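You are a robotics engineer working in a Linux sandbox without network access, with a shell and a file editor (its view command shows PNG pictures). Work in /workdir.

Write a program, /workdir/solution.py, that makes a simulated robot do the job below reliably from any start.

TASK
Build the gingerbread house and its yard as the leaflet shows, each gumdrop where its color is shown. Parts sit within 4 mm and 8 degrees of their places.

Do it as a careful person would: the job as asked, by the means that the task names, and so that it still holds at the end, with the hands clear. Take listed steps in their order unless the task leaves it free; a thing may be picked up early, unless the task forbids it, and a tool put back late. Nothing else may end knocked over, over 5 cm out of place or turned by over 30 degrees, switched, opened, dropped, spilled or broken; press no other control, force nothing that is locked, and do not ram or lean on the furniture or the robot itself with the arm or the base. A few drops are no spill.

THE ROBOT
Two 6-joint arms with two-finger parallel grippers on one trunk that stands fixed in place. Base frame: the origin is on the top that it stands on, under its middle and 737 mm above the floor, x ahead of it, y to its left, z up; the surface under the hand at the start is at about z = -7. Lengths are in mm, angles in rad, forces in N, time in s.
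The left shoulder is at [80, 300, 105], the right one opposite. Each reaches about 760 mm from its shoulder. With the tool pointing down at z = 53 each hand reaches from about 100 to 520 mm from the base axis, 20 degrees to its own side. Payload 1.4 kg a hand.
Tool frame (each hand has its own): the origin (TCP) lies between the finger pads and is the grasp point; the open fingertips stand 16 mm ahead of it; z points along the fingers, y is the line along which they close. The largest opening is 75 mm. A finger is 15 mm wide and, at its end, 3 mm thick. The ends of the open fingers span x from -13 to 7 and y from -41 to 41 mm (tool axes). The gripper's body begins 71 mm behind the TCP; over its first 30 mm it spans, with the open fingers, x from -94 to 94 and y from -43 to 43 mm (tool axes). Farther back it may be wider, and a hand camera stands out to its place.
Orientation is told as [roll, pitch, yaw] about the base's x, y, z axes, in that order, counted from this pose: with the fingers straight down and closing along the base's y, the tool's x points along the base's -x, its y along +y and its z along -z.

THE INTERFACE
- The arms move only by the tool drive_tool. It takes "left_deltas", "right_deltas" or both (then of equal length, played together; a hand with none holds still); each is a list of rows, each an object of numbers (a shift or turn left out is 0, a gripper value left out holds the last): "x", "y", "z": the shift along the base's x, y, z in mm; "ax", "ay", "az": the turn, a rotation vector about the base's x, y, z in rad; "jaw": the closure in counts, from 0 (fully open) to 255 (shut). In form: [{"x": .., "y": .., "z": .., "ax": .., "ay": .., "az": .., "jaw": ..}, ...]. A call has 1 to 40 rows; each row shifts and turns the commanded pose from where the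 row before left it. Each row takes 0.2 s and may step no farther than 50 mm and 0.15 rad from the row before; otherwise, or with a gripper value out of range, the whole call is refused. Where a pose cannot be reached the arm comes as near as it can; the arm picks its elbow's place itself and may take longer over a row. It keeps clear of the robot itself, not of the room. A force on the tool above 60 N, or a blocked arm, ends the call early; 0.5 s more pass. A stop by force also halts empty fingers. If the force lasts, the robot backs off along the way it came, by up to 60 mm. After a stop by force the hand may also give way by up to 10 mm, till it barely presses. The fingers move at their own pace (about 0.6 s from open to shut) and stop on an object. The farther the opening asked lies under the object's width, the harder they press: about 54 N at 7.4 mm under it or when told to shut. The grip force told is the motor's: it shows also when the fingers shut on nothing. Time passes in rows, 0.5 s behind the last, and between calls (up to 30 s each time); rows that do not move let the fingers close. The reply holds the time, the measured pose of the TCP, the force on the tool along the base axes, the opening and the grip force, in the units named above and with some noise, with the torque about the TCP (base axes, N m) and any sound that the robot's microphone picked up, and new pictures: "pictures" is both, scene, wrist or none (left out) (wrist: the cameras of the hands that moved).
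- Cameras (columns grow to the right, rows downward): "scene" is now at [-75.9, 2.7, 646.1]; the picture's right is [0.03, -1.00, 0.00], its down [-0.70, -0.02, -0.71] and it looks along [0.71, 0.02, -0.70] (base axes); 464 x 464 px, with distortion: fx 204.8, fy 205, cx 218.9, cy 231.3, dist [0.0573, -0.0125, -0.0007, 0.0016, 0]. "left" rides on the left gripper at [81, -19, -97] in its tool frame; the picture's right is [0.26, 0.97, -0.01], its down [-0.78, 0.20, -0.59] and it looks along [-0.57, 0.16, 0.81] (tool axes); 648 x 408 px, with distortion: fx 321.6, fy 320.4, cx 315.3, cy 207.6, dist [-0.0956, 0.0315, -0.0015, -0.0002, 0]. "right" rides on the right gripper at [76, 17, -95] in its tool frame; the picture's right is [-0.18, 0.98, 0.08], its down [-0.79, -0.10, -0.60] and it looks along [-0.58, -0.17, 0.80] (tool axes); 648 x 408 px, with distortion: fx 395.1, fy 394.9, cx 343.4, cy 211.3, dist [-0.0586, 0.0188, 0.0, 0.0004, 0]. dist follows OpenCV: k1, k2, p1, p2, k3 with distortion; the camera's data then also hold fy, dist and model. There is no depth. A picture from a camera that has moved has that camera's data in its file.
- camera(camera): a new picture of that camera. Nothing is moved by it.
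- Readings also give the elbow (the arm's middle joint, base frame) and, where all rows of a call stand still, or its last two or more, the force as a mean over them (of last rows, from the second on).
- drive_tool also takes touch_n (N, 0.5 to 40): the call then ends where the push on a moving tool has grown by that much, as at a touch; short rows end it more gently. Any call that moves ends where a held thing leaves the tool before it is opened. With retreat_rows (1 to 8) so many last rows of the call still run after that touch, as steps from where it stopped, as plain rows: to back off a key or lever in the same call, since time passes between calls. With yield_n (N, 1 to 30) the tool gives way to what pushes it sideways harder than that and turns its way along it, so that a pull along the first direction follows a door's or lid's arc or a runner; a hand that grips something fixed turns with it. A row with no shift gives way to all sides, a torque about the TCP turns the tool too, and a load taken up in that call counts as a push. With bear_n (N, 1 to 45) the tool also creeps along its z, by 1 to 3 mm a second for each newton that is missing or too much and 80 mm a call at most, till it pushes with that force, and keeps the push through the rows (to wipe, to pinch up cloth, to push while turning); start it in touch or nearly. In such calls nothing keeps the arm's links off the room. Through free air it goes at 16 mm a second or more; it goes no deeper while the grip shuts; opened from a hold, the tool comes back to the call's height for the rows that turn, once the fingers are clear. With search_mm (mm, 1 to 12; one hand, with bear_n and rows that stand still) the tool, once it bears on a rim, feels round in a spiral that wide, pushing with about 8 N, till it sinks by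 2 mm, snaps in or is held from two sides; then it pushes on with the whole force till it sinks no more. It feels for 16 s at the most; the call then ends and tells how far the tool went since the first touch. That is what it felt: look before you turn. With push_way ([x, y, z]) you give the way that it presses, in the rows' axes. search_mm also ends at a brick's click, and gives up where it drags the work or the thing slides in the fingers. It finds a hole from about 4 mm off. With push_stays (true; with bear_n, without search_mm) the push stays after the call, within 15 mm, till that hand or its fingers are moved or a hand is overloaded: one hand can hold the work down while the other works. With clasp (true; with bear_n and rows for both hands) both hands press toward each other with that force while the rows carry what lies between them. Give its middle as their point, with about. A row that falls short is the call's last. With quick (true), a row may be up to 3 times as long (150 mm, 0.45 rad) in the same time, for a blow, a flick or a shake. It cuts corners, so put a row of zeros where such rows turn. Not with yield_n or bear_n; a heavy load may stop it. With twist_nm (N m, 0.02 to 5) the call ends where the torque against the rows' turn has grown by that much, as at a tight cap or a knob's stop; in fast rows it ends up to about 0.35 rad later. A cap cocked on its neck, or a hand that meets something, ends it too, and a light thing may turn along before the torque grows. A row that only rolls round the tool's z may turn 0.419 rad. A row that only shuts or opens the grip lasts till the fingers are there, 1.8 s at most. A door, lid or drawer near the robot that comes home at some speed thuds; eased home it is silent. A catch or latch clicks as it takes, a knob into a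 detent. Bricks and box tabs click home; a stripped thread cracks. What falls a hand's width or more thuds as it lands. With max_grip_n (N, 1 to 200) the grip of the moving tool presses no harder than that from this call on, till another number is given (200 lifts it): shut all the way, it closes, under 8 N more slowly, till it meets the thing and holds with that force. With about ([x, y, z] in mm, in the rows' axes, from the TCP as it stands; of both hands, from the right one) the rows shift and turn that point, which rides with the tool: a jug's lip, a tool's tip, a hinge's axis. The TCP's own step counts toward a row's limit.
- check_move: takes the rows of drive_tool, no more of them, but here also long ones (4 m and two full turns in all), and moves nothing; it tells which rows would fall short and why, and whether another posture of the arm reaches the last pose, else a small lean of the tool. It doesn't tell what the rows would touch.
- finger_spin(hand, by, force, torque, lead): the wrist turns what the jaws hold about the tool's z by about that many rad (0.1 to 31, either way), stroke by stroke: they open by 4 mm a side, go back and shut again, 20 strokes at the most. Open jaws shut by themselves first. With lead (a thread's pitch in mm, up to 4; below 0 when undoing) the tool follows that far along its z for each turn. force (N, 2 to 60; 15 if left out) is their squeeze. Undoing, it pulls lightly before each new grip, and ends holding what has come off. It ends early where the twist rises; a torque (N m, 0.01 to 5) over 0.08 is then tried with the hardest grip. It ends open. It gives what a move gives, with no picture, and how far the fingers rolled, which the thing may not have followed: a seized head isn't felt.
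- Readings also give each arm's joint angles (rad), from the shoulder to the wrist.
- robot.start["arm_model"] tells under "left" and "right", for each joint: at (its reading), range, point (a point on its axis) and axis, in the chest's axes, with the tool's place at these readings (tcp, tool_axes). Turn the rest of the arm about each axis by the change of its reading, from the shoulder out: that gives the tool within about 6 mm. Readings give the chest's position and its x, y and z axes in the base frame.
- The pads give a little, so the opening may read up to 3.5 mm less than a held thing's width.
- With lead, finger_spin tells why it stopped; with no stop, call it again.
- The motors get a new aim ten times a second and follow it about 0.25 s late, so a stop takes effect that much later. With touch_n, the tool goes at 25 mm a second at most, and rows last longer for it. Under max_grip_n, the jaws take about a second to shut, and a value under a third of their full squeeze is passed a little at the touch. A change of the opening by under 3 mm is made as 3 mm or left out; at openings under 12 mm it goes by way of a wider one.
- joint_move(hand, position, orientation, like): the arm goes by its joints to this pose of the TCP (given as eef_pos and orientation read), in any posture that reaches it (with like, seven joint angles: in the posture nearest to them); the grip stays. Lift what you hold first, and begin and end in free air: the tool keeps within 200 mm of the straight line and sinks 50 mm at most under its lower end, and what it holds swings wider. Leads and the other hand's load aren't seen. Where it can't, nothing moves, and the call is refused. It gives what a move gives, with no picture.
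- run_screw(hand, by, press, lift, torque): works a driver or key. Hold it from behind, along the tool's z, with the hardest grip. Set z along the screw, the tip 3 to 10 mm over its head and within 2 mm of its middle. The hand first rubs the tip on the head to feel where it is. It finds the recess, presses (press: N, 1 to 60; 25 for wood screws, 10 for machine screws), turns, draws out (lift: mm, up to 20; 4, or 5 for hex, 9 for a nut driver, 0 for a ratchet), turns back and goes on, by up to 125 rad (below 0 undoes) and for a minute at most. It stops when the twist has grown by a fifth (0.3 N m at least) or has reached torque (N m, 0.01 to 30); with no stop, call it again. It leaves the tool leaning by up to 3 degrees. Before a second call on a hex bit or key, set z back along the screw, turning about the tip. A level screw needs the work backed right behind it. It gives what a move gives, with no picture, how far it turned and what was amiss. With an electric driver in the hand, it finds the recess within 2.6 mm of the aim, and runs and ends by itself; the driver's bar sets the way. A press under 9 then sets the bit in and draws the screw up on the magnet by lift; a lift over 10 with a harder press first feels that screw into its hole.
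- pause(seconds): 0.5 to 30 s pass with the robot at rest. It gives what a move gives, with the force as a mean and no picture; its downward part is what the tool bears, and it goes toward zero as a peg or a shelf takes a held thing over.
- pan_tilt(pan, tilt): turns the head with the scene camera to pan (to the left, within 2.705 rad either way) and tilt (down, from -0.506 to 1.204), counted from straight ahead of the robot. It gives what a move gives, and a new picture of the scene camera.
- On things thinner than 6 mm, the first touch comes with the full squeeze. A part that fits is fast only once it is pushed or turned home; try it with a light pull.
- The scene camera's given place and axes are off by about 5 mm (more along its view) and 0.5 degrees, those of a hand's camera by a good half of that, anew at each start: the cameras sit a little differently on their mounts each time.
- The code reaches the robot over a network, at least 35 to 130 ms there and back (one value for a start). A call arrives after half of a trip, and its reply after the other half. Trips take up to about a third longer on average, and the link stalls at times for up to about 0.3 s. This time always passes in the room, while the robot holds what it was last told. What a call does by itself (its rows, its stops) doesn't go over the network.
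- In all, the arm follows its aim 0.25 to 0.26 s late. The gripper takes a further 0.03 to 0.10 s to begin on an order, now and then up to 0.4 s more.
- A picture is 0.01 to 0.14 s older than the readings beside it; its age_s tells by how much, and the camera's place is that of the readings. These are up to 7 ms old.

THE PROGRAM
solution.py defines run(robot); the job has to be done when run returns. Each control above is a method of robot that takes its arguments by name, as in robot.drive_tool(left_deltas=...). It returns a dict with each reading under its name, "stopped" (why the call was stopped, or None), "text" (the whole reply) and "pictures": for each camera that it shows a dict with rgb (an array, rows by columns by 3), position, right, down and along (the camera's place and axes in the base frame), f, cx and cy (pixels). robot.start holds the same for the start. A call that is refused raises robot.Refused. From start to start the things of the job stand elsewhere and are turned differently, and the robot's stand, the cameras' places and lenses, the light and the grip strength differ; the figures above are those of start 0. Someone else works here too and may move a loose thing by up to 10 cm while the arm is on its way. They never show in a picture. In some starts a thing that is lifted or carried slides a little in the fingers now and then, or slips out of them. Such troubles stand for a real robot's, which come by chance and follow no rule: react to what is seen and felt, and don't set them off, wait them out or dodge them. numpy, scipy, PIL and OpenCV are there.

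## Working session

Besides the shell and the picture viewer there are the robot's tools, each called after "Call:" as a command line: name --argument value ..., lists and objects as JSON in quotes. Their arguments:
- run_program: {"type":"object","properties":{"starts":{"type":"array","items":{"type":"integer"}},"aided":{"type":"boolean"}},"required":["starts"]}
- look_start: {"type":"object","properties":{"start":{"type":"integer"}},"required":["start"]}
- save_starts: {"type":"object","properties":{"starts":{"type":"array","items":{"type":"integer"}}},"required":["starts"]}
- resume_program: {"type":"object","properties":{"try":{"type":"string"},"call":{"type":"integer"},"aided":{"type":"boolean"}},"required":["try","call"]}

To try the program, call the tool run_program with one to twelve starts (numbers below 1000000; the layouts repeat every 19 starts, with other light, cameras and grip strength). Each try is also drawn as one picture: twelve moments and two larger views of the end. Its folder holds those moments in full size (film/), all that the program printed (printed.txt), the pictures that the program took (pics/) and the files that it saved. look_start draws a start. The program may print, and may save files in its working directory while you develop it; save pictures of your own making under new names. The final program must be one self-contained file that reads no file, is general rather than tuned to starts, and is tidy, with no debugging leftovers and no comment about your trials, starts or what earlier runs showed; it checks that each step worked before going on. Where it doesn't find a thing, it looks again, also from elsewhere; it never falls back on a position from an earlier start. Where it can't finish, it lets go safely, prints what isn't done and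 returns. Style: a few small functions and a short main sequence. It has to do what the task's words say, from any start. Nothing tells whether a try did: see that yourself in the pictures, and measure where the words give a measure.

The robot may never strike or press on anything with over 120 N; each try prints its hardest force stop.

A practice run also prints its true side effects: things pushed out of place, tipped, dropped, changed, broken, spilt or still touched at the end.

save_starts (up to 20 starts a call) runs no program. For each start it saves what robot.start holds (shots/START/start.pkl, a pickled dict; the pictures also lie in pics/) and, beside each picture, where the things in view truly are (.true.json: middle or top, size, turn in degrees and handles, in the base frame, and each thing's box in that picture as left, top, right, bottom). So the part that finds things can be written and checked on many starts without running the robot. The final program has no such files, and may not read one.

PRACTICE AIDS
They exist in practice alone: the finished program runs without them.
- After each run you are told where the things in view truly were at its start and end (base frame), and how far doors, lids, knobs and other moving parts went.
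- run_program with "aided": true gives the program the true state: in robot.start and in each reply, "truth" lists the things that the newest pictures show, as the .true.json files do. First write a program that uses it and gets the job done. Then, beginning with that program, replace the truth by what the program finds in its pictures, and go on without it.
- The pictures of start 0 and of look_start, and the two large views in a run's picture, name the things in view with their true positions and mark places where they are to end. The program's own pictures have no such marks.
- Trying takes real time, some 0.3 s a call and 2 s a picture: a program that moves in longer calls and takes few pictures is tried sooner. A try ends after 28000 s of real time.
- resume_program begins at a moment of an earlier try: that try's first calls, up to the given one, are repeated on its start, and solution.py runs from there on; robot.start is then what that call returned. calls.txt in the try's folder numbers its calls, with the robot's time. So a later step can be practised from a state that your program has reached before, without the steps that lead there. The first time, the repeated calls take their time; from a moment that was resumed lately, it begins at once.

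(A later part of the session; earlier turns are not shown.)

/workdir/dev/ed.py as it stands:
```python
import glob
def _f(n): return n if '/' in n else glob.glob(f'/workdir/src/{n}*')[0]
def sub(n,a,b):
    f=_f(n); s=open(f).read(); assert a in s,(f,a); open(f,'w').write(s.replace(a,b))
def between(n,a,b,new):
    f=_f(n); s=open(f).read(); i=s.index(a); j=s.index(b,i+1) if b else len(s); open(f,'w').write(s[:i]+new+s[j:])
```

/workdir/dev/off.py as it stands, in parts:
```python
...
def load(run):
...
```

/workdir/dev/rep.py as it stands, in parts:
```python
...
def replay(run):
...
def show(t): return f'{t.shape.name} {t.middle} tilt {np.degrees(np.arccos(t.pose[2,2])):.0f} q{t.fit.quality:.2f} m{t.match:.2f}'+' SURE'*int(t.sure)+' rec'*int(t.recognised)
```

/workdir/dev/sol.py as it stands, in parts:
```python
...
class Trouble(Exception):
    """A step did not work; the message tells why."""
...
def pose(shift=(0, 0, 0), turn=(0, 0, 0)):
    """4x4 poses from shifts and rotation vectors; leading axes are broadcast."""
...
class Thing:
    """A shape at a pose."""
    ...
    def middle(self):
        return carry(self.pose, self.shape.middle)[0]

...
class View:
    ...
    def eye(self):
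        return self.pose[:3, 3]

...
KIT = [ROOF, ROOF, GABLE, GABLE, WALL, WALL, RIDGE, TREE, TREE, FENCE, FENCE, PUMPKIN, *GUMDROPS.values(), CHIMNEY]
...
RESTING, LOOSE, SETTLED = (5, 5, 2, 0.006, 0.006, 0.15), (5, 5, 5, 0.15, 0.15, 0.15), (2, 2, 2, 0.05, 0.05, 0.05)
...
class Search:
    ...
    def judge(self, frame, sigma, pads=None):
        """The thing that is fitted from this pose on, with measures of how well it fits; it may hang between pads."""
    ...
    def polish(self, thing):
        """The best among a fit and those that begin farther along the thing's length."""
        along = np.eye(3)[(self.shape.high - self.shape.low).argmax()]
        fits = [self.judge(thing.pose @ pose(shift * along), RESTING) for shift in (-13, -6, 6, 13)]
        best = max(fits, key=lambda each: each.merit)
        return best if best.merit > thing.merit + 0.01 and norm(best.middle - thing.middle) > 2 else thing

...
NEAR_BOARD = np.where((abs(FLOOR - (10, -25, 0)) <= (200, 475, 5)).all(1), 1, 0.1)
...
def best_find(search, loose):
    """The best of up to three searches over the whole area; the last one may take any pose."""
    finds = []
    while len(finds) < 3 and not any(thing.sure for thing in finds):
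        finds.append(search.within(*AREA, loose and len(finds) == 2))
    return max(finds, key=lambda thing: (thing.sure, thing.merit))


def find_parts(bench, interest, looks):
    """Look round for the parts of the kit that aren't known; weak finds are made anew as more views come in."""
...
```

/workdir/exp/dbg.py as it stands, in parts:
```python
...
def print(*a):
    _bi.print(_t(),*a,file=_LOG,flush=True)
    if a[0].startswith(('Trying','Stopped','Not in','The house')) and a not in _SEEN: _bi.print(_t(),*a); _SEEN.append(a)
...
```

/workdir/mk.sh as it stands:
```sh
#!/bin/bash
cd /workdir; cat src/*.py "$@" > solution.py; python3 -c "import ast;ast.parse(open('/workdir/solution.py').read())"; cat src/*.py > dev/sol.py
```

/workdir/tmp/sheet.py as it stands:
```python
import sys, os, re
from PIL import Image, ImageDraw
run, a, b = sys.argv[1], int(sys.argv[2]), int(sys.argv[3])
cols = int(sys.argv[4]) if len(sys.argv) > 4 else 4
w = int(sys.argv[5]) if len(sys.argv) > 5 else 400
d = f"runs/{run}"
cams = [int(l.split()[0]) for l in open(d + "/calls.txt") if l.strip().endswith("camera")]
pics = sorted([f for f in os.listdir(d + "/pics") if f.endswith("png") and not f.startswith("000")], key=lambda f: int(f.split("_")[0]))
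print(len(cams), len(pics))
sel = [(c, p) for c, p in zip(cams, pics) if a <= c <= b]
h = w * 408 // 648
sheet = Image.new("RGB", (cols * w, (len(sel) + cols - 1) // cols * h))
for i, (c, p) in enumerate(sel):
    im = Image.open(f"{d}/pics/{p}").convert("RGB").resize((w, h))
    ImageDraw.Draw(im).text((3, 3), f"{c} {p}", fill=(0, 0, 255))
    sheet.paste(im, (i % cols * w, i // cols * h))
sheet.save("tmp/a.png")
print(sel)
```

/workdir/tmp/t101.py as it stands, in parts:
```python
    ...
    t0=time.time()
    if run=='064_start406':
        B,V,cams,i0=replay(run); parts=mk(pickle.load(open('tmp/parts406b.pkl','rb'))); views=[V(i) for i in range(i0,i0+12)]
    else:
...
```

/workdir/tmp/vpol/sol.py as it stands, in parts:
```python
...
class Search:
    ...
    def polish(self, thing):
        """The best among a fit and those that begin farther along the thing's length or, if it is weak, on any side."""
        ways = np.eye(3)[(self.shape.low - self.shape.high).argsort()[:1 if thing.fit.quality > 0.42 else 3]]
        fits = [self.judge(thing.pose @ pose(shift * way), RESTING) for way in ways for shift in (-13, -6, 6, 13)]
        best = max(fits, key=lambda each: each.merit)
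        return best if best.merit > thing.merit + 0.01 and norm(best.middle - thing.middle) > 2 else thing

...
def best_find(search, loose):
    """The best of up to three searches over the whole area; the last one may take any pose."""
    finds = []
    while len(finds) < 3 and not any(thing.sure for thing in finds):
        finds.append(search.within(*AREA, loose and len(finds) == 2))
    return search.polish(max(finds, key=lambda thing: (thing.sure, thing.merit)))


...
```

```bash
cd /workdir && cat > tmp/t102.py <<'EOF'
import sys; sys.path.insert(0,sys.argv[1]); import sol; sys.path.insert(0,'dev')
from rep import *
def mk(l): return [Thing(next(k for k in KIT if k.name==n),p) for n,p in l]
bf=sol.best_find
for run in sys.argv[2:]:
    t0=time.time()
    if run=='064_start406':
        B,V,cams,i0=replay(run); parts=mk(pickle.load(open('tmp/parts406b.pkl','rb'))); idx=list(range(i0,i0+25))
    else:
        B,S,V=load(run); parts=[p for s in S if s['tag'].startswith('take') for p in mk(s['parts'])]
        first=next(i for i,s in enumerate(S) if s['tag'].startswith('take'))
        idx=[i for i,s in enumerate(S[:first]) if s['tag']=='survey' or s['tag'].startswith('inspect')]
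    n=len(idx)
    def nv(*a,**k):
        if not idx: raise Trouble('none')
        return V(idx.pop(0))
    sol.look_at=nv; sol.explore=nv; B.parts=[]; log=[]
    def off(t): return min([norm(p.middle-t.middle) for p in parts if p.shape is t.shape]+[999])
    def f(s,l):
        t=bf(s,l)
        if off(t)>8: log.append(f'[{len(s.views)}] {t.shape.name[:4]} d{off(t):.0f} {t.middle.round()} q{t.fit.quality:.2f} m{t.match:.2f}')
        return t
    sol.best_find=f
    find_parts(B,NEAR_BOARD,12)
    print(run[9:],'%.0fs'%(time.time()-t0),len(B.parts),'views',n-len(idx),'/',n,'BAD',[show(t) for t in B.parts if off(t)>8],*log,flush=True)
EOF
export OMP_NUM_THREADS=1; (timeout 170 python3 tmp/t102.py tmp/vpol 054_start301 054_start301 064_start406 054_start302 056_start317 055_start310 055_start312 > tmp/o1.txt 2>&1 & timeout 170 python3 tmp/t102.py tmp/vpol 061_start334 061_start334 057_start327 054_start305 054_start307 055_start313 056_start315 056_start316 057_start323 > tmp/o2.txt 2>&1; wait); cat tmp/o1.txt tmp/o2.txt | grep -v "^left\|^right"
```

```text
301 20s 17 views 17 / 19 BAD [] [12] gabl d47 [104. 219.   2.] q0.33 m0.63 [12] tree d111 [ 98. 353.  27.] q0.44 m0.30 [12] fenc d114 [136. 249.   7.] q0.33 m0.62
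301 22s 17 views 17 / 19 BAD [] [12] gabl d46 [101. 230.   6.] q0.29 m0.64 [12] fenc d10 [136. 389.  -4.] q0.31 m0.56
406 18s 17 views 12 / 25 BAD []
302 12s 17 views 12 / 17 BAD []
317 15s 17 views 15 / 17 BAD []
310 35s 17 views 21 / 22 BAD [] [12] gabl d53 [  5. 225.  53.] q0.29 m0.38 [12] wall d153 [156. 219.  24.] q0.33 m0.48 [17] gabl d113 [-58. 226.  43.] q0.22 m0.45 [17] wall d151 [155. 224.  28.] q0.34 m0.59
312 15s 17 views 18 / 18 BAD [] [12] gabl d27 [115. 224.  43.] q0.39 m0.48
334 28s 16 views 26 / 26 BAD [] [12] gabl d55 [ 48. 210.  10.] q0.29 m0.57 [12] fenc d95 [162. 245.  17.] q0.23 m0.63 [12] chim d353 [-299.  -55.   -4.] q0.16 m0.40 [17] chim d334 [-280.  -50.   -3.] q0.18 m0.38 [20] chim d349 [-284. -111.    5.] q0.12 m0.33 [23] chim d83 [ 253. -188.   -3.] q0.07 m0.29 [26] chim d482 [ 136. -613.   -2.] q0.12 m0.25
334 30s 16 views 26 / 26 BAD [] [12] gabl d54 [ 49. 234.   8.] q0.27 m0.57 [12] fenc d111 [181. 232.   4.] q0.28 m0.65 [12] chim d354 [-300.  -54.   -6.] q0.16 m0.39 [17] chim d337 [-281.  -42.  -11.] q0.16 m0.38 [20] chim d341 [-287.  -49.   -4.] q0.15 m0.26 [23] chim d88 [ 275. -162.    9.] q0.09 m0.27 [26] chim d78 [ 247. -188.    0.] q0.08 m0.27
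327 22s 17 views 19 / 22 BAD []
305 15s 17 views 15 / 19 BAD []
307 12s 17 views 12 / 14 BAD []
313 12s 17 views 12 / 14 BAD []
```

```bash
cd /workdir && PYTHONPATH=dev python3 - <<'EOF'
from ed import *
sub('45', '''        """The best among a fit and those that begin farther along the thing's length."""
        along = np.eye(3)[(self.shape.high - self.shape.low).argmax()]
        fits = [self.judge(thing.pose @ pose(shift * along), RESTING) for shift in (-13, -6, 6, 13)]
''', '''        """The best among a fit and those that begin farther along the thing's length or, if it is weak, on any side."""
        ways = np.eye(3)[(self.shape.low - self.shape.high).argsort()[:1 if thing.fit.quality > 0.42 else 3]]
        fits = [self.judge(thing.pose @ pose(shift * way), RESTING) for way in ways for shift in (-13, -6, 6, 13)]
''')
sub('65', '''    return max(finds, key=lambda thing: (thing.sure, thing.merit))
''', '''    return search.polish(max(finds, key=lambda thing: (thing.sure, thing.merit)))
''')
EOF
./mk.sh; diff solution.py tmp/vpol/sol.py && echo same; rm -rf old/src_065; cp -r src old/src_065; awk 'length>132' solution.py | wc -l
```

```text
same
0
```

Call:
run_program --starts '[406,411,412,413,414,415]'

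```text
start 406: the program ran to its end; ended at 2654 s after 1357 calls; force stops 0; side effects: none; picture: runs/066_start406/film.png
truly, at the start (base frame, mm): gingerbread gable middle [388.0, 158.0, 63.0], turned 85.0 degrees; gingerbread wall middle [285.0, 166.0, 41.0], turned 81.0 degrees; gingerbread fence middle [390.0, 306.0, 25.0], turned 100.0 degrees; gingerbread tree middle [262.0, 339.0, 44.0], turned 87.0 degrees; gingerbread roof middle [254.0, -271.0, 27.0], turned 89.0 degrees; gingerbread gable middle [491.0, 160.0, 63.0], turned 95.0 degrees; gingerbread wall middle [320.0, 169.0, 41.0], turned 90.0 degrees; gingerbread fence middle [459.0, 310.0, 25.0], turned 73.0 degrees; gingerbread tree middle [344.0, 309.0, 44.0], turned 87.0 degrees; gingerbread roof middle [344.0, -294.0, 27.0], turned 91.0 degrees; chocolate ridge middle [431.0, -284.0, 22.0], turned 82.0 degrees; wafer chimney middle [188.0, -329.0, 30.0], turned 130.0 degrees; red gumdrop middle [480.0, -445.0, 18.0], turned -43.0 degrees; yellow gumdrop middle [402.0, -467.0, 18.0], turned -4.0 degrees; purple gumdrop middle [361.0, -379.0, 18.0], turned 143.0 degrees; marzipan pumpkin middle [294.0, -407.0, 22.0], turned 162.0 degrees
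truly, at the end (base frame, mm): gingerbread gable middle [387.0, -65.0, 71.0], turned 87.0 degrees; gingerbread wall middle [348.0, -24.0, 49.0], turned 176.0 degrees; gingerbread fence middle [232.0, 24.0, 33.0], turned 86.0 degrees; gingerbread tree middle [340.0, -165.0, 52.0], turned -94.0 degrees; gingerbread roof middle [350.0, -23.0, 101.0], turned 177.0 degrees; gingerbread gable middle [305.0, -61.0, 71.0], turned 87.0 degrees; gingerbread wall middle [344.0, -102.0, 49.0], turned -3.0 degrees; gingerbread fence middle [223.0, -137.0, 33.0], turned -94.0 degrees; gingerbread tree middle [353.0, 38.0, 52.0], turned -93.0 degrees; gingerbread roof middle [347.0, -103.0, 101.0], turned 177.0 degrees; chocolate ridge middle [347.0, -63.0, 119.0], turned -3.0 degrees; wafer chimney middle [347.0, -62.0, 133.0], turned -103.0 degrees; red gumdrop middle [269.0, -40.0, 26.0], turned -101.0 degrees; green gumdrop middle [267.0, -78.0, 26.0], turned -43.0 degrees; yellow gumdrop middle [232.0, -37.0, 26.0], turned -134.0 degrees; purple gumdrop middle [230.0, -76.0, 26.0], turned 44.0 degrees
Trying again: the fingers missed the ridge.
Trying again: no hand can take the ridge to its place.
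Trying again: no hand can take the ridge to its place.
Trying again: the ridge doesn't go into its place.
The house and its yard are built.

start 411: the program ran to its end; ended at 2280 s after 1103 calls; force stops 0; side effects: none; picture: runs/066_start411/film.png
truly, at the start (base frame, mm): gingerbread gable middle [351.0, 242.0, 63.0], turned 86.0 degrees; gingerbread wall middle [218.0, 250.0, 41.0], turned 86.0 degrees; gingerbread fence middle [337.0, 382.0, 25.0], turned 73.0 degrees; gingerbread roof middle [184.0, -206.0, 27.0], turned 68.0 degrees; gingerbread gable middle [406.0, 249.0, 63.0], turned 86.0 degrees; gingerbread wall middle [309.0, 242.0, 41.0], turned 87.0 degrees; gingerbread fence middle [446.0, 371.0, 25.0], turned 95.0 degrees; gingerbread tree middle [293.0, 379.0, 44.0], turned 86.0 degrees; gingerbread roof middle [279.0, -220.0, 27.0], turned 85.0 degrees; chocolate ridge middle [367.0, -229.0, 23.0], turned -95.0 degrees; wafer chimney middle [400.0, -290.0, 30.0], turned 92.0 degrees; red gumdrop middle [286.0, -373.0, 19.0], turned -72.0 degrees; green gumdrop middle [448.0, -311.0, 7.0], turned -26.0 degrees; purple gumdrop middle [404.0, -152.0, 19.0], turned 6.0 degrees; pastry work board middle [298.0, 16.0, 10.0], turned -94.0 degrees; iced cake board middle [265.0, 18.0, 17.0], turned -94.0 degrees
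truly, at the end (base frame, mm): gingerbread gable middle [333.0, 14.0, 70.0], turned 87.0 degrees; gingerbread wall middle [295.0, 54.0, 49.0], turned 176.0 degrees; gingerbread fence middle [183.0, 101.0, 33.0], turned -94.0 degrees; gingerbread tree middle [288.0, -83.0, 52.0], turned -94.0 degrees; gingerbread roof middle [292.0, -22.0, 99.0], turned 176.0 degrees; gingerbread gable middle [254.0, 19.0, 70.0], turned 86.0 degrees; gingerbread wall middle [291.0, -22.0, 49.0], turned 176.0 degrees; gingerbread fence middle [173.0, -54.0, 33.0], turned 86.0 degrees; gingerbread tree middle [300.0, 115.0, 52.0], turned -94.0 degrees; gingerbread roof middle [296.0, 55.0, 99.0], turned 176.0 degrees; chocolate ridge middle [294.0, 18.0, 117.0], turned 176.0 degrees; wafer chimney middle [294.0, 18.0, 130.0], turned 147.0 degrees; red gumdrop middle [218.0, 40.0, 26.0], turned -146.0 degrees; green gumdrop middle [217.0, 1.0, 26.0], turned -110.0 degrees; yellow gumdrop middle [183.0, 42.0, 26.0], turned 23.0 degrees; purple gumdrop middle [180.0, 4.0, 26.0], turned -127.0 degrees
Trying again: the right hand doesn't get to its place.
The house and its yard are built.

start 412: the program ran to its end; ended at 2104 s after 1138 calls; force stops 0; side effects: none; picture: runs/066_start412/film.png
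truly, at the start (base frame, mm): gingerbread gable middle [352.0, 226.0, 61.0], turned 87.0 degrees; gingerbread wall middle [241.0, 229.0, 40.0], turned 101.0 degrees; gingerbread fence middle [358.0, 357.0, 24.0], turned 87.0 degrees; gingerbread tree middle [247.0, 365.0, 43.0], turned 92.0 degrees; gingerbread roof middle [211.0, -210.0, 27.0], turned 97.0 degrees; gingerbread gable middle [397.0, 212.0, 61.0], turned 105.0 degrees; gingerbread wall middle [302.0, 226.0, 40.0], turned 83.0 degrees; gingerbread fence middle [445.0, 347.0, 24.0], turned 103.0 degrees; gingerbread tree middle [293.0, 360.0, 43.0], turned 92.0 degrees; gingerbread roof middle [291.0, -228.0, 27.0], turned 96.0 degrees; chocolate ridge middle [369.0, -219.0, 22.0], turned -93.0 degrees; red gumdrop middle [401.0, -300.0, 18.0], turned 47.0 degrees; green gumdrop middle [359.0, -306.0, 18.0], turned -16.0 degrees; yellow gumdrop middle [354.0, -360.0, 18.0], turned 67.0 degrees; purple gumdrop middle [157.0, -228.0, 18.0], turned -77.0 degrees; gingerbread house leaflet middle [580.0, 31.0, 124.0], turned -95.0 degrees
truly, at the end (base frame, mm): gingerbread gable middle [261.0, 6.0, 69.0], turned 87.0 degrees; gingerbread wall middle [301.0, 42.0, 48.0], turned 177.0 degrees; gingerbread fence middle [189.0, 87.0, 32.0], turned -93.0 degrees; gingerbread tree middle [295.0, -92.0, 50.0], turned -93.0 degrees; gingerbread roof middle [302.0, 42.0, 97.0], turned 177.0 degrees; gingerbread gable middle [339.0, 2.0, 69.0], turned 87.0 degrees; gingerbread wall middle [298.0, -34.0, 48.0], turned 177.0 degrees; gingerbread fence middle [182.0, -66.0, 32.0], turned -93.0 degrees; gingerbread tree middle [304.0, 101.0, 50.0], turned -92.0 degrees; gingerbread roof middle [298.0, -34.0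, 97.0], turned 177.0 degrees; chocolate ridge middle [300.0, 5.0, 114.0], turned 177.0 degrees; wafer chimney middle [300.0, 5.0, 128.0], turned -156.0 degrees; red gumdrop middle [225.0, 27.0, 26.0], turned 89.0 degrees; green gumdrop middle [224.0, -11.0, 26.0], turned 9.0 degrees; yellow gumdrop middle [190.0, 29.0, 26.0], turned -91.0 degrees; purple gumdrop middle [189.0, -8.0, 26.0], turned 89.0 degrees
The house and its yard are built.

start 413: the program ran to its end; ended at 1909 s after 1026 calls; force stops 0; side effects: none; picture: runs/066_start413/film.png
truly, at the start (base frame, mm): gingerbread gable middle [385.0, 214.0, 58.0], turned 83.0 degrees; gingerbread wall middle [280.0, 217.0, 36.0], turned 85.0 degrees; gingerbread fence middle [390.0, 345.0, 20.0], turned 66.0 degrees; gingerbread tree middle [299.0, 342.0, 39.0], turned -103.0 degrees; gingerbread roof middle [217.0, -257.0, 22.0], turned 96.0 degrees; gingerbread gable middle [468.0, 196.0, 58.0], turned 84.0 degrees; gingerbread wall middle [317.0, 204.0, 36.0], turned 88.0 degrees; gingerbread fence middle [502.0, 318.0, 20.0], turned 98.0 degrees; gingerbread tree middle [330.0, 337.0, 39.0], turned 97.0 degrees; gingerbread roof middle [307.0, -238.0, 22.0], turned 102.0 degrees; chocolate ridge middle [395.0, -258.0, 17.0], turned -96.0 degrees; green gumdrop middle [442.0, -123.0, 13.0], turned -112.0 degrees; yellow gumdrop middle [425.0, -417.0, 13.0], turned 21.0 degrees; purple gumdrop middle [372.0, -466.0, 2.0], turned 24.0 degrees; marzipan pumpkin middle [436.0, -158.0, 17.0], turned 11.0 degrees; pastry work board middle [340.0, -24.0, 5.0], turned -96.0 degrees
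truly, at the end (base frame, mm): gingerbread gable middle [295.0, -20.0, 66.0], turned 85.0 degrees; gingerbread wall middle [339.0, 15.0, 44.0], turned 175.0 degrees; gingerbread fence middle [226.0, 66.0, 27.0], turned -96.0 degrees; gingerbread tree middle [326.0, -124.0, 47.0], turned 84.0 degrees; gingerbread roof middle [332.0, -63.0, 95.0], turned 175.0 degrees; gingerbread gable middle [376.0, -27.0, 66.0], turned 85.0 degrees; gingerbread wall middle [331.0, -63.0, 44.0], turned 175.0 degrees; gingerbread fence middle [210.0, -92.0, 27.0], turned -95.0 degrees; gingerbread tree middle [345.0, 77.0, 47.0], turned -95.0 degrees; gingerbread roof middle [340.0, 16.0, 95.0], turned 175.0 degrees; chocolate ridge middle [335.0, -24.0, 113.0], turned 174.0 degrees; wafer chimney middle [335.0, -24.0, 127.0], turned 180.0 degrees; red gumdrop middle [260.0, 2.0, 21.0], turned -39.0 degrees; green gumdrop middle [257.0, -36.0, 21.0], turned 118.0 degrees; yellow gumdrop middle [224.0, 5.0, 21.0], turned 162.0 degrees; purple gumdrop middle [220.0, -33.0, 21.0], turned -163.0 degrees
The house and its yard are built.

start 414: the program ran to its end; ended at 3291 s after 1572 calls; force stops 0; side effects: none; picture: runs/066_start414/film.png
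truly, at the start (base frame, mm): gingerbread gable middle [342.0, 237.0, 60.0], turned 92.0 degrees; gingerbread wall middle [226.0, 221.0, 38.0], turned 91.0 degrees; gingerbread fence middle [382.0, 339.0, 22.0], turned 84.0 degrees; gingerbread tree middle [210.0, 371.0, 41.0], turned 93.0 degrees; gingerbread roof middle [248.0, -241.0, 24.0], turned 79.0 degrees; gingerbread gable middle [405.0, 231.0, 60.0], turned 86.0 degrees; gingerbread wall middle [293.0, 221.0, 38.0], turned 91.0 degrees; gingerbread fence middle [406.0, 359.0, 22.0], turned 84.0 degrees; gingerbread tree middle [307.0, 354.0, 41.0], turned 82.0 degrees; gingerbread roof middle [337.0, -231.0, 24.0], turned 90.0 degrees; chocolate ridge middle [414.0, -243.0, 19.0], turned 100.0 degrees; wafer chimney middle [459.0, -180.0, 27.0], turned -161.0 degrees; green gumdrop middle [176.0, -255.0, 15.0], turned -75.0 degrees; purple gumdrop middle [364.0, -453.0, 4.0], turned 156.0 degrees; marzipan pumpkin middle [435.0, -401.0, 19.0], turned 143.0 degrees; pastry work board middle [324.0, -11.0, 7.0], turned -89.0 degrees
truly, at the end (base frame, mm): gingerbread gable middle [279.0, -11.0, 68.0], turned 90.0 degrees; gingerbread wall middle [320.0, 27.0, 46.0], turned -180.0 degrees; gingerbread fence middle [201.0, 66.0, 29.0], turned -90.0 degrees; gingerbread tree middle [320.0, -113.0, 49.0], turned -90.0 degrees; gingerbread roof middle [320.0, -51.0, 97.0], turned -180.0 degrees; gingerbread gable middle [360.0, -11.0, 68.0], turned 90.0 degrees; gingerbread wall middle [319.0, -51.0, 46.0], turned -180.0 degrees; gingerbread fence middle [202.0, -93.0, 29.0], turned -90.0 degrees; gingerbread tree middle [318.0, 89.0, 49.0], turned -90.0 degrees; gingerbread roof middle [320.0, 28.0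, 97.0], turned -180.0 degrees; chocolate ridge middle [321.0, -10.0, 115.0], turned 0.0 degrees; wafer chimney middle [322.0, -9.0, 129.0], turned -138.0 degrees; red gumdrop middle [241.0, 7.0, 23.0], turned -15.0 degrees; green gumdrop middle [242.0, -32.0, 23.0], turned 139.0 degrees; yellow gumdrop middle [205.0, 7.0, 23.0], turned -120.0 degrees; purple gumdrop middle [205.0, -32.0, 23.0], turned 31.0 degrees
Trying again: the ridge isn't where it was.
Trying again: the red gumdrop isn't where it was.
Trying again: the red gumdrop isn't where it was.
The house and its yard are built.

start 415: the program ran to its end; ended at 2209 s after 1108 calls; force stops 0; side effects: none; picture: runs/066_start415/film.png
truly, at the start (base frame, mm): gingerbread gable middle [380.0, 245.0, 63.0], turned 96.0 degrees; gingerbread wall middle [246.0, 231.0, 41.0], turned 96.0 degrees; gingerbread fence middle [386.0, 370.0, 25.0], turned 91.0 degrees; gingerbread tree middle [250.0, 351.0, 44.0], turned 82.0 degrees; gingerbread roof middle [295.0, -214.0, 27.0], turned 101.0 degrees; gingerbread gable middle [429.0, 239.0, 63.0], turned 114.0 degrees; gingerbread wall middle [313.0, 238.0, 41.0], turned 96.0 degrees; gingerbread fence middle [415.0, 404.0, 25.0], turned 102.0 degrees; gingerbread tree middle [281.0, 363.0, 44.0], turned 87.0 degrees; gingerbread roof middle [390.0, -205.0, 27.0], turned 91.0 degrees; chocolate ridge middle [468.0, -207.0, 22.0], turned -84.0 degrees; wafer chimney middle [544.0, -308.0, 30.0], turned 170.0 degrees; red gumdrop middle [514.0, -107.0, 19.0], turned -128.0 degrees; green gumdrop middle [276.0, -351.0, 19.0], turned -88.0 degrees; purple gumdrop middle [396.0, -431.0, 7.0], turned -130.0 degrees; marzipan pumpkin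 middle [565.0, -212.0, 11.0], turned 166.0 degrees
truly, at the end (base frame, mm): gingerbread gable middle [321.0, 5.0, 71.0], turned 96.0 degrees; gingerbread wall middle [357.0, 48.0, 49.0], turned -174.0 degrees; gingerbread fence middle [236.0, 76.0, 33.0], turned 96.0 degrees; gingerbread tree middle [351.0, 109.0, 52.0], turned -84.0 degrees; gingerbread roof middle [366.0, -29.0, 100.0], turned 6.0 degrees; gingerbread gable middle [402.0, 14.0, 71.0], turned 96.0 degrees; gingerbread wall middle [366.0, -29.0, 49.0], turned -174.0 degrees; gingerbread fence middle [253.0, -82.0, 33.0], turned 96.0 degrees; gingerbread tree middle [372.0, -91.0, 52.0], turned -84.0 degrees; gingerbread roof middle [358.0, 49.0, 100.0], turned -174.0 degrees; chocolate ridge middle [362.0, 9.0, 118.0], turned -174.0 degrees; wafer chimney middle [362.0, 10.0, 132.0], turned -135.0 degrees; red gumdrop middle [283.0, 20.0, 26.0], turned 114.0 degrees; green gumdrop middle [287.0, -18.0, 26.0], turned -37.0 degrees; yellow gumdrop middle [246.0, 17.0, 26.0], turned 15.0 degrees; purple gumdrop middle [250.0, -21.0, 26.0], turned 109.0 degrees
The house and its yard are built.
```

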